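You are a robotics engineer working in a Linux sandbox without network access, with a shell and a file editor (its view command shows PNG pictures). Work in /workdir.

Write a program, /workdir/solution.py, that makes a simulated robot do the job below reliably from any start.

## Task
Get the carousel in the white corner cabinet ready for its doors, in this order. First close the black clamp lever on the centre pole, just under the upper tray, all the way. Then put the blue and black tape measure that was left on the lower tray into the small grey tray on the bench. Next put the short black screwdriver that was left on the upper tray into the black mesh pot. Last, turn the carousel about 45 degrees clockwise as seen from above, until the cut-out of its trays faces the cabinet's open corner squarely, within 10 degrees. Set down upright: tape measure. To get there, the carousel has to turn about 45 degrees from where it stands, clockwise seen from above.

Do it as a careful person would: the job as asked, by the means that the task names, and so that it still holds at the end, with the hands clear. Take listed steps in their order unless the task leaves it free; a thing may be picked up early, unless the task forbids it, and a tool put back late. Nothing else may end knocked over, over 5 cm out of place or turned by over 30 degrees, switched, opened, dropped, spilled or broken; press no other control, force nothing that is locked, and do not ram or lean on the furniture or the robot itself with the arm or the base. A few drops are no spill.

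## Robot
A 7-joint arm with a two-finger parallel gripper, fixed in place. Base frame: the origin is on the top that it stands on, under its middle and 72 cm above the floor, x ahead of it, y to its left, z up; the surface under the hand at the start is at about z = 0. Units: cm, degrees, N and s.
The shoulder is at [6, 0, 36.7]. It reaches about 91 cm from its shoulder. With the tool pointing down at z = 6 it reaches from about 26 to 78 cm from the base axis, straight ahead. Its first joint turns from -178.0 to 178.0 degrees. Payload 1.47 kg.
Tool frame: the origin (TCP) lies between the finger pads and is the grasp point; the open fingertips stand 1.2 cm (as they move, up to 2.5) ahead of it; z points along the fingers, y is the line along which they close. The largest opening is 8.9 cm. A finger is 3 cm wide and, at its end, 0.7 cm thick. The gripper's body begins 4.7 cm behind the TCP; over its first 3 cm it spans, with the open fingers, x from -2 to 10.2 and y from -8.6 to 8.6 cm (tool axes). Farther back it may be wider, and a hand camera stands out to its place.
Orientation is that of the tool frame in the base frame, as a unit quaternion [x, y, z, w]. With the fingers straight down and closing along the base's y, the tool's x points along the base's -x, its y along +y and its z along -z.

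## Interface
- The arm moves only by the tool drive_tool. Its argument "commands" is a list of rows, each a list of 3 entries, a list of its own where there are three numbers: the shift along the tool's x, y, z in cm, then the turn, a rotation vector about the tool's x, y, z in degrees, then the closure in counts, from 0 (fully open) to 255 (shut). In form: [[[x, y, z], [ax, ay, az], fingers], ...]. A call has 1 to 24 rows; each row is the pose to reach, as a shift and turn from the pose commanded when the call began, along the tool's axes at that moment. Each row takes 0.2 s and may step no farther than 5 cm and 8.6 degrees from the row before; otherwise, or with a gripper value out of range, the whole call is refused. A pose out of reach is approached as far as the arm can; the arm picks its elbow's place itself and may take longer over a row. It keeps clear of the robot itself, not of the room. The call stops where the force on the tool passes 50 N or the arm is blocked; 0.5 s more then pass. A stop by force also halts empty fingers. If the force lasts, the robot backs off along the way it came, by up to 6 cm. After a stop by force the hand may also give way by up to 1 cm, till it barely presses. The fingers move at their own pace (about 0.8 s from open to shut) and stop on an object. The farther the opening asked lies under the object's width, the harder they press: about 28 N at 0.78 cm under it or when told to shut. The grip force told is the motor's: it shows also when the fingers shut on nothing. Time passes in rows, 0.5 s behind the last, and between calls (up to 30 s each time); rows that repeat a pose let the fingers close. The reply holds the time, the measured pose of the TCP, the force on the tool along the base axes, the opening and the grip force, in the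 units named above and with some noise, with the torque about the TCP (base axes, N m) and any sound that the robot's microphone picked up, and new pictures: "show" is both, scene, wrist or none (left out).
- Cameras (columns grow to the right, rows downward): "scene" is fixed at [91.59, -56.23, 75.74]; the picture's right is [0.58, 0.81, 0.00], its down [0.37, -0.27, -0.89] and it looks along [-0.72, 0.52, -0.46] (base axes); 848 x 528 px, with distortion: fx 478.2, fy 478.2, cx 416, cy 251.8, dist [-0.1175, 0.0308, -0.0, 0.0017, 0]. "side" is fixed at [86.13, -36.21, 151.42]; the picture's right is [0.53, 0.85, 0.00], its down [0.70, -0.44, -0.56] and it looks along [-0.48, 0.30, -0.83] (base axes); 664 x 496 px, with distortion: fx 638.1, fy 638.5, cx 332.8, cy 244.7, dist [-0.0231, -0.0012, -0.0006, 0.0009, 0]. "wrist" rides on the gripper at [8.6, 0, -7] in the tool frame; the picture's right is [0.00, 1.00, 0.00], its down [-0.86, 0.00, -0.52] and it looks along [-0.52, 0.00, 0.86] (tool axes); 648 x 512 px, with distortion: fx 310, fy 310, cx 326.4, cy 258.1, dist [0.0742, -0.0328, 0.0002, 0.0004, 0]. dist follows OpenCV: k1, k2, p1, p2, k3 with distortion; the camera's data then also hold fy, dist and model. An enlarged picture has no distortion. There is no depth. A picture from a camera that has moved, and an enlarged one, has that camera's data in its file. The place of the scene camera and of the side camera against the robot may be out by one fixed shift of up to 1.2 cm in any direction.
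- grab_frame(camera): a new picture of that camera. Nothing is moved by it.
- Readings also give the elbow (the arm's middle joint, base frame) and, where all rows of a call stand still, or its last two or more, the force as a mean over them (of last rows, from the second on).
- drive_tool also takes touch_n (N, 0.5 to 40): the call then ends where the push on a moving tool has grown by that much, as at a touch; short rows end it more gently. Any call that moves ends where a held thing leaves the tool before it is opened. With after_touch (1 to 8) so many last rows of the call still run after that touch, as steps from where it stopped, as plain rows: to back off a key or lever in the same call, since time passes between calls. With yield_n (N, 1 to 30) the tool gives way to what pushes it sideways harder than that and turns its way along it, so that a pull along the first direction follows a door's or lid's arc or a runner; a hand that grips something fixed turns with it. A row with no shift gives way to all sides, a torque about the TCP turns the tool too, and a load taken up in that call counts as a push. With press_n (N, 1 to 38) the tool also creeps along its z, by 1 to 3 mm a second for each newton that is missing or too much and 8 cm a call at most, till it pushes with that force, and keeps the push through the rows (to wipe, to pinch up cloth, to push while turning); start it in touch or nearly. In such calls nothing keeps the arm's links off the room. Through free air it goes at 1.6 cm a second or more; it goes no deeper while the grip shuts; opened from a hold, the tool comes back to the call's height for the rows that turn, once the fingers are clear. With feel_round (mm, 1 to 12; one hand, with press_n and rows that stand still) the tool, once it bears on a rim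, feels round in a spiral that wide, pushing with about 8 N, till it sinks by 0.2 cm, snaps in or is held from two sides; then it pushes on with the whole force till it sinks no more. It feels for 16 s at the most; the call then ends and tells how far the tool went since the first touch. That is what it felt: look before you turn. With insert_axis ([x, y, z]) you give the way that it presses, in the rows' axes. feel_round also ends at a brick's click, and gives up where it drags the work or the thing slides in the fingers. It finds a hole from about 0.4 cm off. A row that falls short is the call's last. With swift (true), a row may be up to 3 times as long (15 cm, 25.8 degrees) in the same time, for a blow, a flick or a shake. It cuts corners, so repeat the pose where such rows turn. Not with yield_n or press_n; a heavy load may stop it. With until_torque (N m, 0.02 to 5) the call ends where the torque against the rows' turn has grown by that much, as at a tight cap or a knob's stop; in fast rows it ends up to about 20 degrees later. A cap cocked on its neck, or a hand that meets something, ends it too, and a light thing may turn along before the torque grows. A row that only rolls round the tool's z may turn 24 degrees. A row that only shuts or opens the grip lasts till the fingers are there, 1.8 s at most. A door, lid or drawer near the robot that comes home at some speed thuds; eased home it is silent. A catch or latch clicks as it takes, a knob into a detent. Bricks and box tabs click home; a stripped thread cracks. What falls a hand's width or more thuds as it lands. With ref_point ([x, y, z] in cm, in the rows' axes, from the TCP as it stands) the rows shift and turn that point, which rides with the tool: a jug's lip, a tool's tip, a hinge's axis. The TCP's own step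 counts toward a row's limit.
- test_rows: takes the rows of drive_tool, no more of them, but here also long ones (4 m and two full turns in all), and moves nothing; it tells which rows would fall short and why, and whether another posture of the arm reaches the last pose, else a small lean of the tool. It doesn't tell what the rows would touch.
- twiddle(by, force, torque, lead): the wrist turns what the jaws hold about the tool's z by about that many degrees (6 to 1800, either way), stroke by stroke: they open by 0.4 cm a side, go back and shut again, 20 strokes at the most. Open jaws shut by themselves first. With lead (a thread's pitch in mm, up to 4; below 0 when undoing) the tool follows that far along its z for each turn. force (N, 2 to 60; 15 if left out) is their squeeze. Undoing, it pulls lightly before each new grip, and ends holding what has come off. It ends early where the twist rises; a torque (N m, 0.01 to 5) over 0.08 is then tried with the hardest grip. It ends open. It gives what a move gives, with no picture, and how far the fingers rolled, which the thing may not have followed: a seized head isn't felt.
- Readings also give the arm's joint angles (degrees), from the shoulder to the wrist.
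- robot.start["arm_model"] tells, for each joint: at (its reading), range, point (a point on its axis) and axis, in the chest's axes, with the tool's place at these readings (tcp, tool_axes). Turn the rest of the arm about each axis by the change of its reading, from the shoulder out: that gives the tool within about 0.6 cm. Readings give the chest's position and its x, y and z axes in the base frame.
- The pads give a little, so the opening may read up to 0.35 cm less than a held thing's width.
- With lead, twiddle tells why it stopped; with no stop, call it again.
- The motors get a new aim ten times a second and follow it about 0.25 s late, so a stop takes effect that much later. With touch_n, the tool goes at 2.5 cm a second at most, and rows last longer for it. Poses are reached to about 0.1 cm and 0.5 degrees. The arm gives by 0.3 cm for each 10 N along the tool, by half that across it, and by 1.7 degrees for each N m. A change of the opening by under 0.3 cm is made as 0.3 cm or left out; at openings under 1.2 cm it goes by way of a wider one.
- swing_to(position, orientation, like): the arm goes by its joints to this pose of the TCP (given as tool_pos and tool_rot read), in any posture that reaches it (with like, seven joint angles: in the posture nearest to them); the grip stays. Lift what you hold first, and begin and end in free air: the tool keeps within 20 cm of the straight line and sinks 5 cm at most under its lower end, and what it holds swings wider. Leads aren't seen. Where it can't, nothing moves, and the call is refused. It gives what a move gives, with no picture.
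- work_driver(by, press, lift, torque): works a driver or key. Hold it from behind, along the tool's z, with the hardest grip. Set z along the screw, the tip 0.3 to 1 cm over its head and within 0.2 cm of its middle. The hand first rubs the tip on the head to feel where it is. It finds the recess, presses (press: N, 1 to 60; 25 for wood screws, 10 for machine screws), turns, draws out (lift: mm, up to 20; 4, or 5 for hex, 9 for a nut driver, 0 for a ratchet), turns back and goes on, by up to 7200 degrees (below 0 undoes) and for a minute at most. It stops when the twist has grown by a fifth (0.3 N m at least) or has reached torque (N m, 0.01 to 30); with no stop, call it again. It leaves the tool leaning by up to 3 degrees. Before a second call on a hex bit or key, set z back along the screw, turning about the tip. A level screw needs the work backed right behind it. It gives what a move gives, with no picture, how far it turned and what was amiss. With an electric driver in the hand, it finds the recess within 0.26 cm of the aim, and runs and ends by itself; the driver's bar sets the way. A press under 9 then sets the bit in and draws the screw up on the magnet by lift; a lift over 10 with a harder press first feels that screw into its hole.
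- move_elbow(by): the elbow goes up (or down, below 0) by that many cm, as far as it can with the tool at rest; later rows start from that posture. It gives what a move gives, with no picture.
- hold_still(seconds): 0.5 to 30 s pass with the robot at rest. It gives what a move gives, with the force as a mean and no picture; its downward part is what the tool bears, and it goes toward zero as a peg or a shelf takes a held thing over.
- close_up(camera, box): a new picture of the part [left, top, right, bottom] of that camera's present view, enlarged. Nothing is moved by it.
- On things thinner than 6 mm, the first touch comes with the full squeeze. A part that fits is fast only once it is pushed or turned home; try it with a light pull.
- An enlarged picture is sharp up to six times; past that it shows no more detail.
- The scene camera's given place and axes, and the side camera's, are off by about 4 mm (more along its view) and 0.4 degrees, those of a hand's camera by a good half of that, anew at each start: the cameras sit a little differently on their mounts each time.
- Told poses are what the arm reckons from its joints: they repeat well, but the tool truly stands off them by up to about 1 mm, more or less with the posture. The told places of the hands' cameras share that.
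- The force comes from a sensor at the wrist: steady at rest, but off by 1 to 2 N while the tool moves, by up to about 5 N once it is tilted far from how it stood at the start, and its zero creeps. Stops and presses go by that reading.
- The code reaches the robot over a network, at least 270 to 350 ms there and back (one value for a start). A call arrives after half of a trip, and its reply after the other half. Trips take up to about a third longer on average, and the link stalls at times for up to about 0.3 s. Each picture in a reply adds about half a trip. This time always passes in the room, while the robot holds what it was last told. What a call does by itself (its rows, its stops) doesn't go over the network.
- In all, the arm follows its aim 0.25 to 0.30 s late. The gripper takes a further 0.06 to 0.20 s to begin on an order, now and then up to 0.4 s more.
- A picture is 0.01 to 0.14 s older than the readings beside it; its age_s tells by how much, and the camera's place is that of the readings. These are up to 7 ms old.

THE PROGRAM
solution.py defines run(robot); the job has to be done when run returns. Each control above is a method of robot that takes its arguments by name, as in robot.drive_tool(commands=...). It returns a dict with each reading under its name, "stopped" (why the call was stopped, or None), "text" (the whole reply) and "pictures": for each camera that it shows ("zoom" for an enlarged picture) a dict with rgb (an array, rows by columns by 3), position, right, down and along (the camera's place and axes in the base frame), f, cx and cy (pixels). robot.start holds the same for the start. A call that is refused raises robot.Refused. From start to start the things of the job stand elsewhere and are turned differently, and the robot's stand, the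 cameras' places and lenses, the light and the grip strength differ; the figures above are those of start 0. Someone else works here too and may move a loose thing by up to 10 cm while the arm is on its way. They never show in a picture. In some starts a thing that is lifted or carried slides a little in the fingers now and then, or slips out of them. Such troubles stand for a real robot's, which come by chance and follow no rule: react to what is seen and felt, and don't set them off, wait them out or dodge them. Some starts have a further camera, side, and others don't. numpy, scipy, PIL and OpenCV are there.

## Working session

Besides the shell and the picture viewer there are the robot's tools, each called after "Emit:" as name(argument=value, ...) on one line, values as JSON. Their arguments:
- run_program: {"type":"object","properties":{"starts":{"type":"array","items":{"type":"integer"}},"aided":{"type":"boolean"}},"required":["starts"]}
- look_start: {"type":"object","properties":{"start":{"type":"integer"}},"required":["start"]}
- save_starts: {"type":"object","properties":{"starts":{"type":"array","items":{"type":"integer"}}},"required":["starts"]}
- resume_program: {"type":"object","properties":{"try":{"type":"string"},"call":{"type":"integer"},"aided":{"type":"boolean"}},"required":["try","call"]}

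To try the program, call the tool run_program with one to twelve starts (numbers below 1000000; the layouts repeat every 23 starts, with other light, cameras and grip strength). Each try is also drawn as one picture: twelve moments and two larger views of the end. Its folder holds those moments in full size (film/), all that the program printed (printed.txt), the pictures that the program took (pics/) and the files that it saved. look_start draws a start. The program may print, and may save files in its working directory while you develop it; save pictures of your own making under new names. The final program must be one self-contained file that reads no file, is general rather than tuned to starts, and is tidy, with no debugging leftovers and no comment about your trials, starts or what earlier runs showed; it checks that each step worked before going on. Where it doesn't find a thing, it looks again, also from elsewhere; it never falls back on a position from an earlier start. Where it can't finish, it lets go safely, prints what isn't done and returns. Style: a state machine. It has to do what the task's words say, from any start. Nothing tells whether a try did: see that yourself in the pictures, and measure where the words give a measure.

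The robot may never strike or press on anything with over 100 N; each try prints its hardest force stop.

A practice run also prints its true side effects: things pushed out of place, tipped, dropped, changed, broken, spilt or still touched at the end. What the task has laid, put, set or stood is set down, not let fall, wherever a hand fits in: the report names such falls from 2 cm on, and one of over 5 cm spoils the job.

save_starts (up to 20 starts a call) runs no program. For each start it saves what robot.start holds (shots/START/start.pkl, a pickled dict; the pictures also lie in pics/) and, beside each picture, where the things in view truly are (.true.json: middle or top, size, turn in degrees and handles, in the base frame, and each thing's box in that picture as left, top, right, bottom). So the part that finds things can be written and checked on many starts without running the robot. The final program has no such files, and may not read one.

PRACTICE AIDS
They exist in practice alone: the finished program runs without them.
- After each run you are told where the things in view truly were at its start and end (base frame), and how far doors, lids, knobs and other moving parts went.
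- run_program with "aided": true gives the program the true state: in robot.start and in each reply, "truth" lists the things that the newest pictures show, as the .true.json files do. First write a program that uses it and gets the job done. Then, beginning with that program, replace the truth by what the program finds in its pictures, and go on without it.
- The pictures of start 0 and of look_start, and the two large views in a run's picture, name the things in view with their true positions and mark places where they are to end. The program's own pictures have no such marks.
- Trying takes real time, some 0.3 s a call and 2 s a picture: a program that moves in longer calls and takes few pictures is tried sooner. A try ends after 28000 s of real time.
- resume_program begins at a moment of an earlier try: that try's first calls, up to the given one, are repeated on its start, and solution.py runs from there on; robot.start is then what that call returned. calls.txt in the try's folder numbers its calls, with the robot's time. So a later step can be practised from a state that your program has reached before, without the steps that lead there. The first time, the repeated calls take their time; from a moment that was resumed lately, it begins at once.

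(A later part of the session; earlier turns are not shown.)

Emit:
run_program(starts=[135,136,137,138,139,140,141,142,143,144,145,146])

```text
start 135: the program ran to its end; ended at 328 s after 182 calls; force stops 0; side effects: none; picture: runs/036_start135/film.png
truly, at the start (base frame, cm): tray clamp lever middle [14.2, 63.0, 30.8], turned to 70.0 degrees (shut 0.0, open 70.0); tape measure middle [17.2, 57.4, 12.7], turned 150.0 degrees; grey fittings tray top [32.4, -31.5, 0.3], turned -179.0 degrees; stubby screwdriver middle [7.1, 56.4, 42.6], turned 118.0 degrees; pen pot middle [10.6, -20.8, 4.9], turned 125.0 degrees; carousel middle [18.9, 71.3, 16.2], turned to 45.0 degrees (shut 0.0, open 360.0); upper left door holder middle [24.2, 48.3, 82.1], turned to 18.0 degrees (shut 0.0, open 19.0)
truly, at the end (base frame, cm): tray clamp lever middle [16.7, 69.5, 31.4], turned to 0.0 degrees (shut 0.0, open 70.0); tape measure middle [32.5, -28.8, 3.7], turned 151.0 degrees; grey fittings tray top [32.4, -31.5, 0.3], turned -179.0 degrees; stubby screwdriver middle [11.7, -21.0, 4.8], turned 165.0 degrees; pen pot middle [10.7, -20.8, 4.9], turned 125.0 degrees; carousel middle [21.0, 72.4, 16.2], turned to -0.2 degrees (shut 0.0, open 360.0); upper right door holder middle [34.2, 51.7, 82.1], turned to 0.3 degrees (shut 0.0, open 19.0); upper left door holder middle [8.1, 51.7, 82.1], turned to 0.3 degrees (shut 0.0, open 19.0)
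truly, parts that move: tray clamp lever turns from 0 (shut) to 70 (open) degrees: 70 at the start, 0 to 70 on the way, 0 at the end; carousel turns from 0 (shut) to 360 (open) degrees: 45 at the start, -0.2 to 45 on the way, -0.2 at the end; upper left door holder turns from 0 (shut) to 19 (open) degrees: 18 at the start, 0.2 to 18 on the way, 0.3 at the end; upper right door holder turns from 0 (shut) to 19 (open) degrees: 18 at the start, 0.3 to 18 on the way, 0.3 at the end; upper carousel tray slides from 0 (shut) to 120 (open) mm: -70 at the start, -70 to -70 on the way, -70 at the end; screwdriver reverse button slides from 0 (shut) to 3 (open) mm: -0 at the start, -0 to -0 on the way, -0 at the end; lower left door holder turns from 0 (shut) to 19 (open) degrees: 18 at the start, 0.2 to 18 on the way, 0.3 at the end; screwdriver forward button slides from 0 (shut) to 3 (open) mm: -0 at the start, -0 to -0 on the way, -0 at the end
lever: survey
lever: find_things
lever: check_lever
lever: close_lever
lever: check_lever
tape: pick
tape: check_lifted
tape: place
tape: check_placed
driver: pick
driver: check_lifted
driver: place
driver: check_placed
turn: check_turn
turn: turn_carousel
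turn: check_turn
The job is done.

start 136: the program ran to its end; ended at 317 s after 173 calls; force stops 0; side effects: none; picture: runs/036_start136/film.png
truly, at the start (base frame, cm): tray clamp lever middle [21.2, 55.9, 30.8], turned to 70.0 degrees (shut 0.0, open 70.0); tape measure middle [17.9, 42.0, 12.7], turned -61.0 degrees; grey fittings tray top [36.2, -31.9, 0.3], turned -101.0 degrees; stubby screwdriver middle [22.0, 45.4, 42.6], turned 132.0 degrees; pen pot middle [17.4, -16.5, 4.9], turned -169.0 degrees; carousel middle [25.9, 64.3, 16.2], turned to 45.0 degrees (shut 0.0, open 360.0); upper left door holder middle [31.2, 41.2, 82.1], turned to 18.0 degrees (shut 0.0, open 19.0)
truly, at the end (base frame, cm): tray clamp lever middle [23.8, 62.5, 31.4], turned to 0.0 degrees (shut 0.0, open 70.0); tape measure middle [36.4, -31.7, 3.7], turned -116.0 degrees; grey fittings tray top [36.2, -31.9, 0.3], turned -101.0 degrees; stubby screwdriver middle [16.3, -16.6, 5.2], turned -4.0 degrees; pen pot middle [17.4, -16.5, 4.9], turned -169.0 degrees; carousel middle [28.0, 65.3, 16.2], turned to 0.1 degrees (shut 0.0, open 360.0); upper right door holder middle [41.4, 44.7, 82.1], turned to 0.2 degrees (shut 0.0, open 19.0); upper left door holder middle [15.2, 44.6, 82.1], turned to 0.2 degrees (shut 0.0, open 19.0)
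truly, parts that move: tray clamp lever turns from 0 (shut) to 70 (open) degrees: 70 at the start, 0 to 70 on the way, 0 at the end; carousel turns from 0 (shut) to 360 (open) degrees: 45 at the start, 0.1 to 45 on the way, 0.1 at the end; upper left door holder turns from 0 (shut) to 19 (open) degrees: 18 at the start, 0.2 to 18 on the way, 0.2 at the end; screwdriver reverse button slides from 0 (shut) to 3 (open) mm: -0 at the start, -0 to -0 on the way, -0 at the end; screwdriver forward button slides from 0 (shut) to 3 (open) mm: -0 at the start, -0 to -0 on the way, -0 at the end; screwdriver bit holder turns from 0 (shut) to 360 (open) degrees: 0 at the start, 0 to 0 on the way, 0 at the end; lower left door holder turns from 0 (shut) to 19 (open) degrees: 18 at the start, 0.2 to 18 on the way, 0.2 at the end; upper carousel tray slides from 0 (shut) to 120 (open) mm: -70 at the start, -70 to -70 on the way, -70 at the end
lever: survey
lever: find_things
lever: check_lever
lever: close_lever
lever: check_lever
tape: pick
tape: check_lifted
tape: place
tape: check_placed
driver: pick
  setback: the fingers did not close on the driver as expected
driver: pick
driver: check_lifted
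driver: place
driver: check_placed
turn: check_turn
turn: turn_carousel
turn: check_turn
The job is done.

start 137: the program ran to its end; ended at 393 s after 217 calls; force stops 0; side effects: none; picture: runs/036_start137/film.png
truly, at the start (base frame, cm): tray clamp lever middle [14.2, 63.0, 30.8], turned to 70.0 degrees (shut 0.0, open 70.0); tape measure middle [5.8, 42.8, 12.7], turned 11.0 degrees; grey fittings tray top [26.8, -35.6, 0.3], turned 141.0 degrees; stubby screwdriver middle [16.4, 47.9, 42.6], turned -53.0 degrees; pen pot middle [24.0, -17.0, 4.9], turned -102.0 degrees; carousel middle [18.8, 71.3, 16.2], turned to 45.0 degrees (shut 0.0, open 360.0); upper left door holder middle [24.1, 48.3, 82.1], turned to 18.0 degrees (shut 0.0, open 19.0)
truly, at the end (base frame, cm): tray clamp lever middle [16.7, 69.5, 31.4], turned to 0.0 degrees (shut 0.0, open 70.0); tape measure middle [28.3, -33.3, 3.7], turned -39.0 degrees; grey fittings tray top [26.8, -35.6, 0.3], turned 141.0 degrees; stubby screwdriver middle [23.5, -17.7, 5.2], turned 52.0 degrees; pen pot middle [23.9, -17.1, 4.9], turned -102.0 degrees; carousel middle [21.0, 72.4, 16.2], turned to 0.1 degrees (shut 0.0, open 360.0); upper left door holder middle [8.2, 51.7, 82.1], turned to 0.2 degrees (shut 0.0, open 19.0)
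truly, parts that move: tray clamp lever turns from 0 (shut) to 70 (open) degrees: 70 at the start, -0 to 70 on the way, 0 at the end; carousel turns from 0 (shut) to 360 (open) degrees: 45 at the start, 0.1 to 45.5 on the way, 0.1 at the end; upper left door holder turns from 0 (shut) to 19 (open) degrees: 18 at the start, 0.2 to 18 on the way, 0.2 at the end; upper right door holder turns from 0 (shut) to 19 (open) degrees: 18 at the start, 0.2 to 18 on the way, 0.2 at the end; upper carousel tray slides from 0 (shut) to 120 (open) mm: -70 at the start, -70 to -70 on the way, -70 at the end; screwdriver reverse button slides from 0 (shut) to 3 (open) mm: -0 at the start, -0 to -0 on the way, -0 at the end; screwdriver forward button slides from 0 (shut) to 3 (open) mm: -0 at the start, -0 to -0 on the way, -0 at the end; lower left door holder turns from 0 (shut) to 19 (open) degrees: 18 at the start, 0.2 to 18 on the way, 0.2 at the end
lever: survey
lever: find_things
lever: check_lever
lever: close_lever
lever: check_lever
tape: pick
tape: check_lifted
tape: place
tape: check_placed
driver: pick
driver: check_lifted
driver: place
driver: pick
driver: check_lifted
driver: place
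driver: check_placed
turn: check_turn
turn: turn_carousel
turn: check_turn
The job is done.

start 138: the program ran to its end; ended at 361 s after 203 calls; force stops 0; side effects: none; picture: runs/036_start138/film.png
truly, at the start (base frame, cm): tray clamp lever middle [14.2, 63.0, 30.8], turned to 70.0 degrees (shut 0.0, open 70.0); tape measure middle [20.8, 35.5, 12.7], turned 128.0 degrees; grey fittings tray top [27.4, -26.9, 0.3], turned -54.0 degrees; stubby screwdriver middle [13.5, 45.8, 42.6], turned -141.0 degrees; pen pot middle [9.9, -18.9, 4.9], turned 19.0 degrees; carousel middle [18.8, 71.3, 16.2], turned to 45.0 degrees (shut 0.0, open 360.0); upper left door holder middle [24.1, 48.3, 82.1], turned to 18.0 degrees (shut 0.0, open 19.0)
truly, at the end (base frame, cm): tray clamp lever middle [16.7, 69.5, 31.4], turned to 0.0 degrees (shut 0.0, open 70.0); tape measure middle [27.5, -26.8, 3.7], turned 140.0 degrees; grey fittings tray top [27.4, -26.9, 0.3], turned -54.0 degrees; stubby screwdriver middle [8.7, -18.9, 5.2], turned 0.0 degrees; pen pot middle [9.9, -18.9, 4.9], turned 19.0 degrees; carousel middle [21.0, 72.4, 16.2], turned to 0.1 degrees (shut 0.0, open 360.0); upper right door holder middle [34.3, 51.7, 82.1], turned to 0.2 degrees (shut 0.0, open 19.0); upper left door holder middle [8.2, 51.7, 82.1], turned to 0.2 degrees (shut 0.0, open 19.0)
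truly, parts that move: tray clamp lever turns from 0 (shut) to 70 (open) degrees: 70 at the start, 0 to 70 on the way, 0 at the end; carousel turns from 0 (shut) to 360 (open) degrees: 45 at the start, 0.1 to 45 on the way, 0.1 at the end; upper left door holder turns from 0 (shut) to 19 (open) degrees: 18 at the start, 0.2 to 18 on the way, 0.2 at the end; upper carousel tray slides from 0 (shut) to 120 (open) mm: -70 at the start, -70 to -70 on the way, -70 at the end; screwdriver reverse button slides from 0 (shut) to 3 (open) mm: -0 at the start, -0 to -0 on the way, -0 at the end; lower left door holder turns from 0 (shut) to 19 (open) degrees: 18 at the start, 0.2 to 18 on the way, 0.2 at the end; screwdriver forward button slides from 0 (shut) to 3 (open) mm: -0 at the start, -0 to -0 on the way, -0 at the end; screwdriver bit holder turns from 0 (shut) to 360 (open) degrees: 0 at the start, 0 to 0 on the way, 0 at the end
lever: survey
lever: find_things
lever: check_lever
lever: close_lever
lever: check_lever
tape: pick
tape: check_lifted
tape: place
tape: check_placed
driver: pick
driver: check_lifted
driver: place
driver: pick
  setback: the held thing left the fingers
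driver: recover
driver: pick
driver: check_lifted
driver: place
driver: check_placed
turn: check_turn
turn: turn_carousel
turn: check_turn
The job is done.

start 139: the program ran to its end; ended at 363 s after 203 calls; force stops 0; side effects: none; picture: runs/036_start139/film.png
truly, at the start (base frame, cm): tray clamp lever middle [21.3, 55.9, 30.8], turned to 70.0 degrees (shut 0.0, open 70.0); tape measure middle [27.2, 28.7, 12.7], turned 118.0 degrees; grey fittings tray top [35.1, -39.3, 0.3], turned -160.0 degrees; stubby screwdriver middle [15.4, 41.4, 42.6], turned 62.0 degrees; pen pot middle [19.6, -26.2, 4.9], turned 43.0 degrees; carousel middle [25.9, 64.3, 16.2], turned to 45.0 degrees (shut 0.0, open 360.0); upper left door holder middle [31.2, 41.2, 82.1], turned to 18.0 degrees (shut 0.0, open 19.0)
truly, at the end (base frame, cm): tray clamp lever middle [23.8, 62.5, 31.4], turned to 0.0 degrees (shut 0.0, open 70.0); tape measure middle [35.2, -39.2, 3.7], turned -160.0 degrees; grey fittings tray top [35.1, -39.3, 0.3], turned -160.0 degrees; stubby screwdriver middle [19.0, -26.6, 5.2], turned 29.0 degrees; pen pot middle [19.5, -26.3, 4.9], turned 43.0 degrees; carousel middle [28.1, 65.3, 16.2], turned to -0.1 degrees (shut 0.0, open 360.0); upper right door holder middle [41.3, 44.6, 82.1], turned to 0.2 degrees (shut 0.0, open 19.0); upper left door holder middle [15.2, 44.7, 82.1], turned to 0.2 degrees (shut 0.0, open 19.0)
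truly, parts that move: tray clamp lever turns from 0 (shut) to 70 (open) degrees: 70 at the start, 0 to 70 on the way, 0 at the end; carousel turns from 0 (shut) to 360 (open) degrees: 45 at the start, -0.1 to 45 on the way, -0.1 at the end; upper left door holder turns from 0 (shut) to 19 (open) degrees: 18 at the start, 0.2 to 18 on the way, 0.2 at the end; upper right door holder turns from 0 (shut) to 19 (open) degrees: 18 at the start, 0.2 to 18 on the way, 0.2 at the end; upper carousel tray slides from 0 (shut) to 120 (open) mm: -70 at the start, -70 to -70 on the way, -70 at the end; screwdriver reverse button slides from 0 (shut) to 3 (open) mm: -0 at the start, -0 to -0 on the way, -0 at the end; screwdriver forward button slides from 0 (shut) to 3 (open) mm: -0 at the start, -0 to -0 on the way, -0 at the end; screwdriver bit holder turns from 0 (shut) to 360 (open) degrees: 0 at the start, 0 to 0 on the way, 0 at the end
lever: survey
lever: find_things
lever: check_lever
lever: close_lever
lever: check_lever
tape: pick
tape: check_lifted
tape: place
tape: check_placed
driver: pick
driver: check_lifted
driver: place
driver: pick
  setback: the held thing left the fingers
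driver: recover
driver: pick
driver: check_lifted
driver: place
driver: check_placed
turn: check_turn
turn: turn_carousel
turn: check_turn
The job is done.

start 140: the program ran to its end; ended at 409 s after 231 calls; force stops 0; side effects: none; picture: runs/036_start140/film.png
truly, at the start (base frame, cm): tray clamp lever middle [17.7, 59.4, 30.8], turned to 70.0 degrees (shut 0.0, open 70.0); tape measure middle [21.5, 50.6, 12.7], turned -78.0 degrees; grey fittings tray top [19.5, -29.5, 0.3], turned 139.0 degrees; stubby screwdriver middle [23.8, 39.8, 42.6], turned -58.0 degrees; pen pot middle [10.9, -18.5, 4.9], turned -169.0 degrees; carousel middle [22.4, 67.8, 16.2], turned to 45.0 degrees (shut 0.0, open 360.0); upper left door holder middle [27.7, 44.7, 82.1], turned to 18.0 degrees (shut 0.0, open 19.0)
truly, at the end (base frame, cm): tray clamp lever middle [20.2, 66.0, 31.4], turned to 0.0 degrees (shut 0.0, open 70.0); tape measure middle [18.0, -31.3, 3.7], turned -131.0 degrees; grey fittings tray top [19.5, -29.6, 0.3], turned 139.0 degrees; stubby screwdriver middle [9.5, -18.4, 5.2], turned -18.0 degrees; pen pot middle [10.9, -18.5, 4.9], turned -169.0 degrees; carousel middle [24.5, 68.9, 16.2], turned to -0.0 degrees (shut 0.0, open 360.0); upper left door holder middle [11.7, 48.2, 82.1], turned to 0.1 degrees (shut 0.0, open 19.0); upper right door holder middle [37.8, 48.2, 82.1], turned to 0.1 degrees (shut 0.0, open 19.0)
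truly, parts that move: tray clamp lever turns from 0 (shut) to 70 (open) degrees: 70 at the start, 0 to 70 on the way, 0 at the end; carousel turns from 0 (shut) to 360 (open) degrees: 45 at the start, -0 to 45 on the way, -0 at the end; upper left door holder turns from 0 (shut) to 19 (open) degrees: 18 at the start, 0.1 to 18 on the way, 0.1 at the end; upper right door holder turns from 0 (shut) to 19 (open) degrees: 18 at the start, 0.1 to 18 on the way, 0.1 at the end; upper carousel tray slides from 0 (shut) to 120 (open) mm: -70 at the start, -70 to -70 on the way, -70 at the end; screwdriver reverse button slides from 0 (shut) to 3 (open) mm: -0 at the start, -0 to -0 on the way, -0 at the end; screwdriver forward button slides from 0 (shut) to 3 (open) mm: -0 at the start, -0 to -0 on the way, -0 at the end; screwdriver bit holder turns from 0 (shut) to 360 (open) degrees: 0 at the start, 0 to 0 on the way, 0 at the end
lever: survey
lever: find_things
lever: check_lever
lever: close_lever
lever: check_lever
tape: pick
tape: check_lifted
tape: place
tape: check_placed
driver: pick
driver: check_lifted
driver: place
driver: pick
driver: check_lifted
driver: place
driver: check_placed
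turn: check_turn
turn: turn_carousel
turn: check_turn
The job is done.

start 141: the program ran to its end; ended at 332 s after 190 calls; force stops 0; side effects: none; picture: runs/036_start141/film.png
truly, at the start (base frame, cm): tray clamp lever middle [14.2, 63.0, 30.8], turned to 70.0 degrees (shut 0.0, open 70.0); tape measure middle [7.9, 37.8, 12.7], turned 74.0 degrees; grey fittings tray top [32.5, -36.5, 0.3], turned 107.0 degrees; stubby screwdriver middle [19.4, 51.6, 42.6], turned 70.0 degrees; pen pot middle [19.0, -20.0, 4.9], turned 139.0 degrees; carousel middle [18.8, 71.3, 16.2], turned to 45.0 degrees (shut 0.0, open 360.0); upper left door holder middle [24.1, 48.3, 82.1], turned to 18.0 degrees (shut 0.0, open 19.0)
truly, at the end (base frame, cm): tray clamp lever middle [16.7, 69.5, 31.4], turned to 0.0 degrees (shut 0.0, open 70.0); tape measure middle [30.6, -37.0, 3.7], turned -163.0 degrees; grey fittings tray top [32.5, -36.5, 0.3], turned 107.0 degrees; stubby screwdriver middle [18.0, -19.6, 5.2], turned -26.0 degrees; pen pot middle [19.0, -20.0, 4.9], turned 139.0 degrees; carousel middle [21.0, 72.4, 16.2], turned to 0.2 degrees (shut 0.0, open 360.0); upper left door holder middle [8.2, 51.7, 82.1], turned to 0.2 degrees (shut 0.0, open 19.0); upper right door holder middle [34.3, 51.8, 82.1], turned to 0.2 degrees (shut 0.0, open 19.0)
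truly, parts that move: tray clamp lever turns from 0 (shut) to 70 (open) degrees: 70 at the start, 0 to 70 on the way, 0 at the end; carousel turns from 0 (shut) to 360 (open) degrees: 45 at the start, 0.2 to 45 on the way, 0.2 at the end; upper left door holder turns from 0 (shut) to 19 (open) degrees: 18 at the start, 0.2 to 18 on the way, 0.2 at the end; upper carousel tray slides from 0 (shut) to 120 (open) mm: -70 at the start, -70 to -70 on the way, -70 at the end; screwdriver reverse button slides from 0 (shut) to 3 (open) mm: -0 at the start, -0 to -0 on the way, -0 at the end; lower left door holder turns from 0 (shut) to 19 (open) degrees: 18 at the start, 0.2 to 18 on the way, 0.2 at the end; screwdriver forward button slides from 0 (shut) to 3 (open) mm: -0 at the start, -0 to -0 on the way, -0 at the end; screwdriver bit holder turns from 0 (shut) to 360 (open) degrees: 0 at the start, 0 to 0 on the way, 0 at the end
lever: survey
lever: find_things
lever: check_lever
lever: close_lever
lever: check_lever
tape: pick
tape: check_lifted
tape: place
tape: check_placed
driver: pick
driver: check_lifted
driver: place
driver: check_placed
turn: check_turn
turn: turn_carousel
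turn: check_turn
The job is done.

start 142: the program ran to its end; ended at 320 s after 189 calls; force stops 0; side effects: none; picture: runs/036_start142/film.png
truly, at the start (base frame, cm): tray clamp lever middle [14.2, 63.0, 30.8], turned to 70.0 degrees (shut 0.0, open 70.0); tape measure middle [10.1, 45.4, 12.7], turned 169.0 degrees; grey fittings tray top [35.0, -33.1, 0.3], turned -145.0 degrees; stubby screwdriver middle [11.9, 53.2, 42.6], turned 104.0 degrees; pen pot middle [18.3, -22.3, 4.9], turned -67.0 degrees; carousel middle [18.8, 71.3, 16.2], turned to 45.0 degrees (shut 0.0, open 360.0); upper left door holder middle [24.1, 48.3, 82.1], turned to 18.0 degrees (shut 0.0, open 19.0)
truly, at the end (base frame, cm): tray clamp lever middle [16.7, 69.5, 31.4], turned to 0.0 degrees (shut 0.0, open 70.0); tape measure middle [36.5, -35.1, 3.7], turned 36.0 degrees; grey fittings tray top [35.0, -33.2, 0.3], turned -145.0 degrees; stubby screwdriver middle [17.4, -22.2, 5.2], turned -17.0 degrees; pen pot middle [18.3, -22.3, 4.9], turned -67.0 degrees; carousel middle [21.0, 72.4, 16.2], turned to 0.1 degrees (shut 0.0, open 360.0); upper right door holder middle [34.3, 51.7, 82.1], turned to 0.1 degrees (shut 0.0, open 19.0); upper left door holder middle [8.2, 51.7, 82.1], turned to 0.1 degrees (shut 0.0, open 19.0)
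truly, parts that move: tray clamp lever turns from 0 (shut) to 70 (open) degrees: 70 at the start, -0 to 70 on the way, 0 at the end; carousel turns from 0 (shut) to 360 (open) degrees: 45 at the start, 0.1 to 45 on the way, 0.1 at the end; upper left door holder turns from 0 (shut) to 19 (open) degrees: 18 at the start, 0.1 to 18 on the way, 0.1 at the end; upper right door holder turns from 0 (shut) to 19 (open) degrees: 18 at the start, 0.1 to 18 on the way, 0.1 at the end; screwdriver reverse button slides from 0 (shut) to 3 (open) mm: -0 at the start, -0 to -0 on the way, -0 at the end; lower left door holder turns from 0 (shut) to 19 (open) degrees: 18 at the start, 0.1 to 18 on the way, 0.1 at the end; screwdriver forward button slides from 0 (shut) to 3 (open) mm: -0 at the start, -0 to -0 on the way, -0 at the end; screwdriver bit holder turns from 0 (shut) to 360 (open) degrees: 0 at the start, 0 to 0 on the way, 0 at the end
lever: survey
lever: find_things
lever: check_lever
lever: close_lever
lever: check_lever
tape: pick
tape: check_lifted
tape: place
tape: check_placed
driver: pick
driver: check_lifted
driver: place
driver: check_placed
turn: check_turn
turn: turn_carousel
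turn: check_turn
The job is done.

start 143: the program ran to its end; ended at 340 s after 179 calls; force stops 0; side effects: none; picture: runs/036_start143/film.png
truly, at the start (base frame, cm): tray clamp lever middle [17.7, 59.4, 30.8], turned to 70.0 degrees (shut 0.0, open 70.0); tape measure middle [9.7, 36.3, 12.7], turned -61.0 degrees; grey fittings tray top [34.5, -31.1, 0.3], turned -16.0 degrees; stubby screwdriver middle [20.9, 32.0, 42.6], turned -149.0 degrees; pen pot middle [13.5, -21.3, 4.9], turned -145.0 degrees; carousel middle [22.4, 67.8, 16.2], turned to 45.0 degrees (shut 0.0, open 360.0); upper left door holder middle [27.7, 44.7, 82.1], turned to 18.0 degrees (shut 0.0, open 19.0)
truly, at the end (base frame, cm): tray clamp lever middle [20.3, 66.0, 31.4], turned to 0.0 degrees (shut 0.0, open 70.0); tape measure middle [34.8, -31.0, 3.7], turned 104.0 degrees; grey fittings tray top [34.5, -31.1, 0.3], turned -16.0 degrees; stubby screwdriver middle [13.1, -20.0, 5.2], turned -54.0 degrees; pen pot middle [13.5, -21.3, 4.9], turned -145.0 degrees; carousel middle [24.5, 68.9, 16.2], turned to 0.1 degrees (shut 0.0, open 360.0); upper right door holder middle [37.8, 48.2, 82.1], turned to 0.1 degrees (shut 0.0, open 19.0); upper left door holder middle [11.7, 48.1, 82.1], turned to 0.1 degrees (shut 0.0, open 19.0)
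truly, parts that move: tray clamp lever turns from 0 (shut) to 70 (open) degrees: 70 at the start, 0 to 70 on the way, 0 at the end; carousel turns from 0 (shut) to 360 (open) degrees: 45 at the start, 0.1 to 45 on the way, 0.1 at the end; upper left door holder turns from 0 (shut) to 19 (open) degrees: 18 at the start, 0.1 to 18 on the way, 0.1 at the end; upper right door holder turns from 0 (shut) to 19 (open) degrees: 18 at the start, 0.1 to 18 on the way, 0.1 at the end; screwdriver reverse button slides from 0 (shut) to 3 (open) mm: -0 at the start, -0 to -0 on the way, -0 at the end; screwdriver forward button slides from 0 (shut) to 3 (open) mm: -0 at the start, -0 to -0 on the way, -0 at the end; screwdriver bit holder turns from 0 (shut) to 360 (open) degrees: 0 at the start, 0 to 0 on the way, 0 at the end; lower left door holder turns from 0 (shut) to 19 (open) degrees: 18 at the start, 0.1 to 18 on the way, 0.1 at the end
lever: survey
lever: find_things
lever: check_lever
lever: close_lever
lever: check_lever
tape: pick
tape: check_lifted
tape: place
  setback: the held thing left the fingers
tape: recover
tape: pick
tape: check_lifted
tape: place
tape: check_placed
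driver: pick
driver: check_lifted
driver: place
driver: check_placed
turn: check_turn
turn: turn_carousel
turn: check_turn
The job is done.

start 144: the program ran to its end; ended at 328 s after 187 calls; force stops 0; side effects: none; picture: runs/036_start144/film.png
truly, at the start (base frame, cm): tray clamp lever middle [14.2, 63.0, 30.8], turned to 70.0 degrees (shut 0.0, open 70.0); tape measure middle [17.5, 45.9, 12.7], turned -132.0 degrees; grey fittings tray top [30.3, -36.7, 0.3], turned -17.0 degrees; stubby screwdriver middle [18.9, 52.1, 42.6], turned 124.0 degrees; pen pot middle [13.0, -22.1, 4.9], turned -176.0 degrees; carousel middle [18.8, 71.3, 16.2], turned to 45.0 degrees (shut 0.0, open 360.0); upper left door holder middle [24.1, 48.3, 82.1], turned to 18.0 degrees (shut 0.0, open 19.0)
truly, at the end (base frame, cm): tray clamp lever middle [16.7, 69.5, 31.4], turned to 0.0 degrees (shut 0.0, open 70.0); tape measure middle [29.6, -36.2, 3.7], turned -91.0 degrees; grey fittings tray top [30.3, -36.7, 0.3], turned -17.0 degrees; stubby screwdriver middle [14.0, -22.2, 4.7], turned -179.0 degrees; pen pot middle [13.1, -22.1, 4.9], turned -176.0 degrees; carousel middle [21.0, 72.4, 16.2], turned to 0.1 degrees (shut 0.0, open 360.0); upper right door holder middle [34.3, 51.7, 82.1], turned to 0.2 degrees (shut 0.0, open 19.0); upper left door holder middle [8.2, 51.7, 82.1], turned to 0.2 degrees (shut 0.0, open 19.0)
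truly, parts that move: tray clamp lever turns from 0 (shut) to 70 (open) degrees: 70 at the start, 0 to 70 on the way, 0 at the end; carousel turns from 0 (shut) to 360 (open) degrees: 45 at the start, 0.1 to 45 on the way, 0.1 at the end; upper left door holder turns from 0 (shut) to 19 (open) degrees: 18 at the start, 0.2 to 18 on the way, 0.2 at the end; upper right door holder turns from 0 (shut) to 19 (open) degrees: 18 at the start, 0.2 to 18 on the way, 0.2 at the end; upper carousel tray slides from 0 (shut) to 120 (open) mm: -70 at the start, -70 to -70 on the way, -70 at the end; screwdriver reverse button slides from 0 (shut) to 3 (open) mm: -0 at the start, -0 to -0 on the way, -0 at the end; screwdriver forward button slides from 0 (shut) to 3 (open) mm: -0 at the start, -0 to -0 on the way, -0 at the end; lower left door holder turns from 0 (shut) to 19 (open) degrees: 18 at the start, 0.2 to 18 on the way, 0.2 at the end
lever: survey
lever: find_things
lever: check_lever
lever: close_lever
lever: check_lever
tape: pick
tape: check_lifted
tape: place
tape: check_placed
driver: pick
driver: check_lifted
driver: place
driver: check_placed
turn: check_turn
turn: turn_carousel
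turn: check_turn
The job is done.

start 145: the program ran to its end; ended at 359 s after 199 calls; force stops 0; side effects: none; picture: runs/036_start145/film.png
truly, at the start (base frame, cm): tray clamp lever middle [21.2, 55.9, 30.8], turned to 70.0 degrees (shut 0.0, open 70.0); tape measure middle [29.6, 46.5, 12.7], turned 80.0 degrees; grey fittings tray top [33.5, -37.1, 0.3], turned -58.0 degrees; stubby screwdriver middle [17.6, 50.3, 42.6], turned 141.0 degrees; pen pot middle [18.5, -23.3, 4.9], turned 13.0 degrees; carousel middle [25.9, 64.3, 16.2], turned to 45.0 degrees (shut 0.0, open 360.0); upper left door holder middle [31.2, 41.2, 82.1], turned to 18.0 degrees (shut 0.0, open 19.0)
truly, at the end (base frame, cm): tray clamp lever middle [23.8, 62.5, 31.4], turned to 0.0 degrees (shut 0.0, open 70.0); tape measure middle [33.4, -37.0, 3.7], turned -132.0 degrees; grey fittings tray top [33.5, -37.1, 0.3], turned -58.0 degrees; stubby screwdriver middle [19.0, -22.5, 4.9], turned -133.0 degrees; pen pot middle [18.5, -23.2, 4.9], turned 13.0 degrees; carousel middle [28.0, 65.3, 16.2], turned to 0.1 degrees (shut 0.0, open 360.0); upper left door holder middle [15.2, 44.6, 82.1], turned to 0.2 degrees (shut 0.0, open 19.0); upper right door holder middle [41.4, 44.7, 82.1], turned to 0.2 degrees (shut 0.0, open 19.0)
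truly, parts that move: tray clamp lever turns from 0 (shut) to 70 (open) degrees: 70 at the start, -0 to 70 on the way, 0 at the end; carousel turns from 0 (shut) to 360 (open) degrees: 45 at the start, 0.1 to 45.3 on the way, 0.1 at the end; upper left door holder turns from 0 (shut) to 19 (open) degrees: 18 at the start, 0.2 to 18 on the way, 0.2 at the end; upper right door holder turns from 0 (shut) to 19 (open) degrees: 18 at the start, 0.2 to 18 on the way, 0.2 at the end; upper carousel tray slides from 0 (shut) to 120 (open) mm: -70 at the start, -70 to -70 on the way, -70 at the end; screwdriver reverse button slides from 0 (shut) to 3 (open) mm: -0 at the start, -0 to -0 on the way, -0 at the end; screwdriver forward button slides from 0 (shut) to 3 (open) mm: -0 at the start, -0 to -0 on the way, -0 at the end; screwdriver bit holder turns from 0 (shut) to 360 (open) degrees: 0 at the start, 0 to 0 on the way, 0 at the end
lever: survey
lever: find_things
lever: check_lever
lever: close_lever
lever: check_lever
tape: pick
tape: check_lifted
tape: place
tape: check_placed
driver: pick
driver: check_lifted
driver: place
driver: check_placed
turn: check_turn
turn: turn_carousel
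turn: check_turn
The job is done.

start 146: the program ran to its end; ended at 326 s after 177 calls; force stops 0; side effects: none; picture: runs/036_start146/film.png
truly, at the start (base frame, cm): tray clamp lever middle [14.2, 63.0, 30.8], turned to 70.0 degrees (shut 0.0, open 70.0); tape measure middle [10.0, 48.6, 12.7], turned -54.0 degrees; grey fittings tray top [29.3, -37.7, 0.3], turned 42.0 degrees; stubby screwdriver middle [17.9, 40.4, 42.6], turned -3.0 degrees; pen pot middle [20.2, -24.4, 4.9], turned 171.0 degrees; carousel middle [18.9, 71.3, 16.2], turned to 45.0 degrees (shut 0.0, open 360.0); upper left door holder middle [24.2, 48.3, 82.1], turned to 18.0 degrees (shut 0.0, open 19.0)
truly, at the end (base frame, cm): tray clamp lever middle [16.7, 69.5, 31.4], turned to 0.0 degrees (shut 0.0, open 70.0); tape measure middle [29.4, -37.6, 3.7], turned -169.0 degrees; grey fittings tray top [29.3, -37.7, 0.3], turned 42.0 degrees; stubby screwdriver middle [20.1, -23.8, 5.2], turned -72.0 degrees; pen pot middle [20.2, -24.4, 4.9], turned 171.0 degrees; carousel middle [21.0, 72.4, 16.2], turned to 0.1 degrees (shut 0.0, open 360.0); upper right door holder middle [34.3, 51.7, 82.1], turned to 0.1 degrees (shut 0.0, open 19.0); upper left door holder middle [8.2, 51.7, 82.1], turned to 0.1 degrees (shut 0.0, open 19.0)
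truly, parts that move: tray clamp lever turns from 0 (shut) to 70 (open) degrees: 70 at the start, 0 to 70 on the way, 0 at the end; carousel turns from 0 (shut) to 360 (open) degrees: 45 at the start, 0.1 to 45.1 on the way, 0.1 at the end; upper left door holder turns from 0 (shut) to 19 (open) degrees: 18 at the start, 0.1 to 18 on the way, 0.1 at the end; upper right door holder turns from 0 (shut) to 19 (open) degrees: 18 at the start, 0.1 to 18 on the way, 0.1 at the end; upper carousel tray slides from 0 (shut) to 120 (open) mm: -70 at the start, -70 to -70 on the way, -70 at the end; screwdriver reverse button slides from 0 (shut) to 3 (open) mm: -0 at the start, -0 to -0 on the way, -0 at the end; lower left door holder turns from 0 (shut) to 19 (open) degrees: 18 at the start, 0.1 to 18 on the way, 0.1 at the end; screwdriver forward button slides from 0 (shut) to 3 (open) mm: -0 at the start, -0 to -0 on the way, -0 at the end
lever: survey
lever: find_things
lever: check_lever
lever: close_lever
lever: check_lever
tape: pick
tape: check_lifted
tape: place
tape: check_placed
driver: pick
driver: check_lifted
driver: place
driver: check_placed
turn: check_turn
turn: turn_carousel
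turn: check_turn
The job is done.
```

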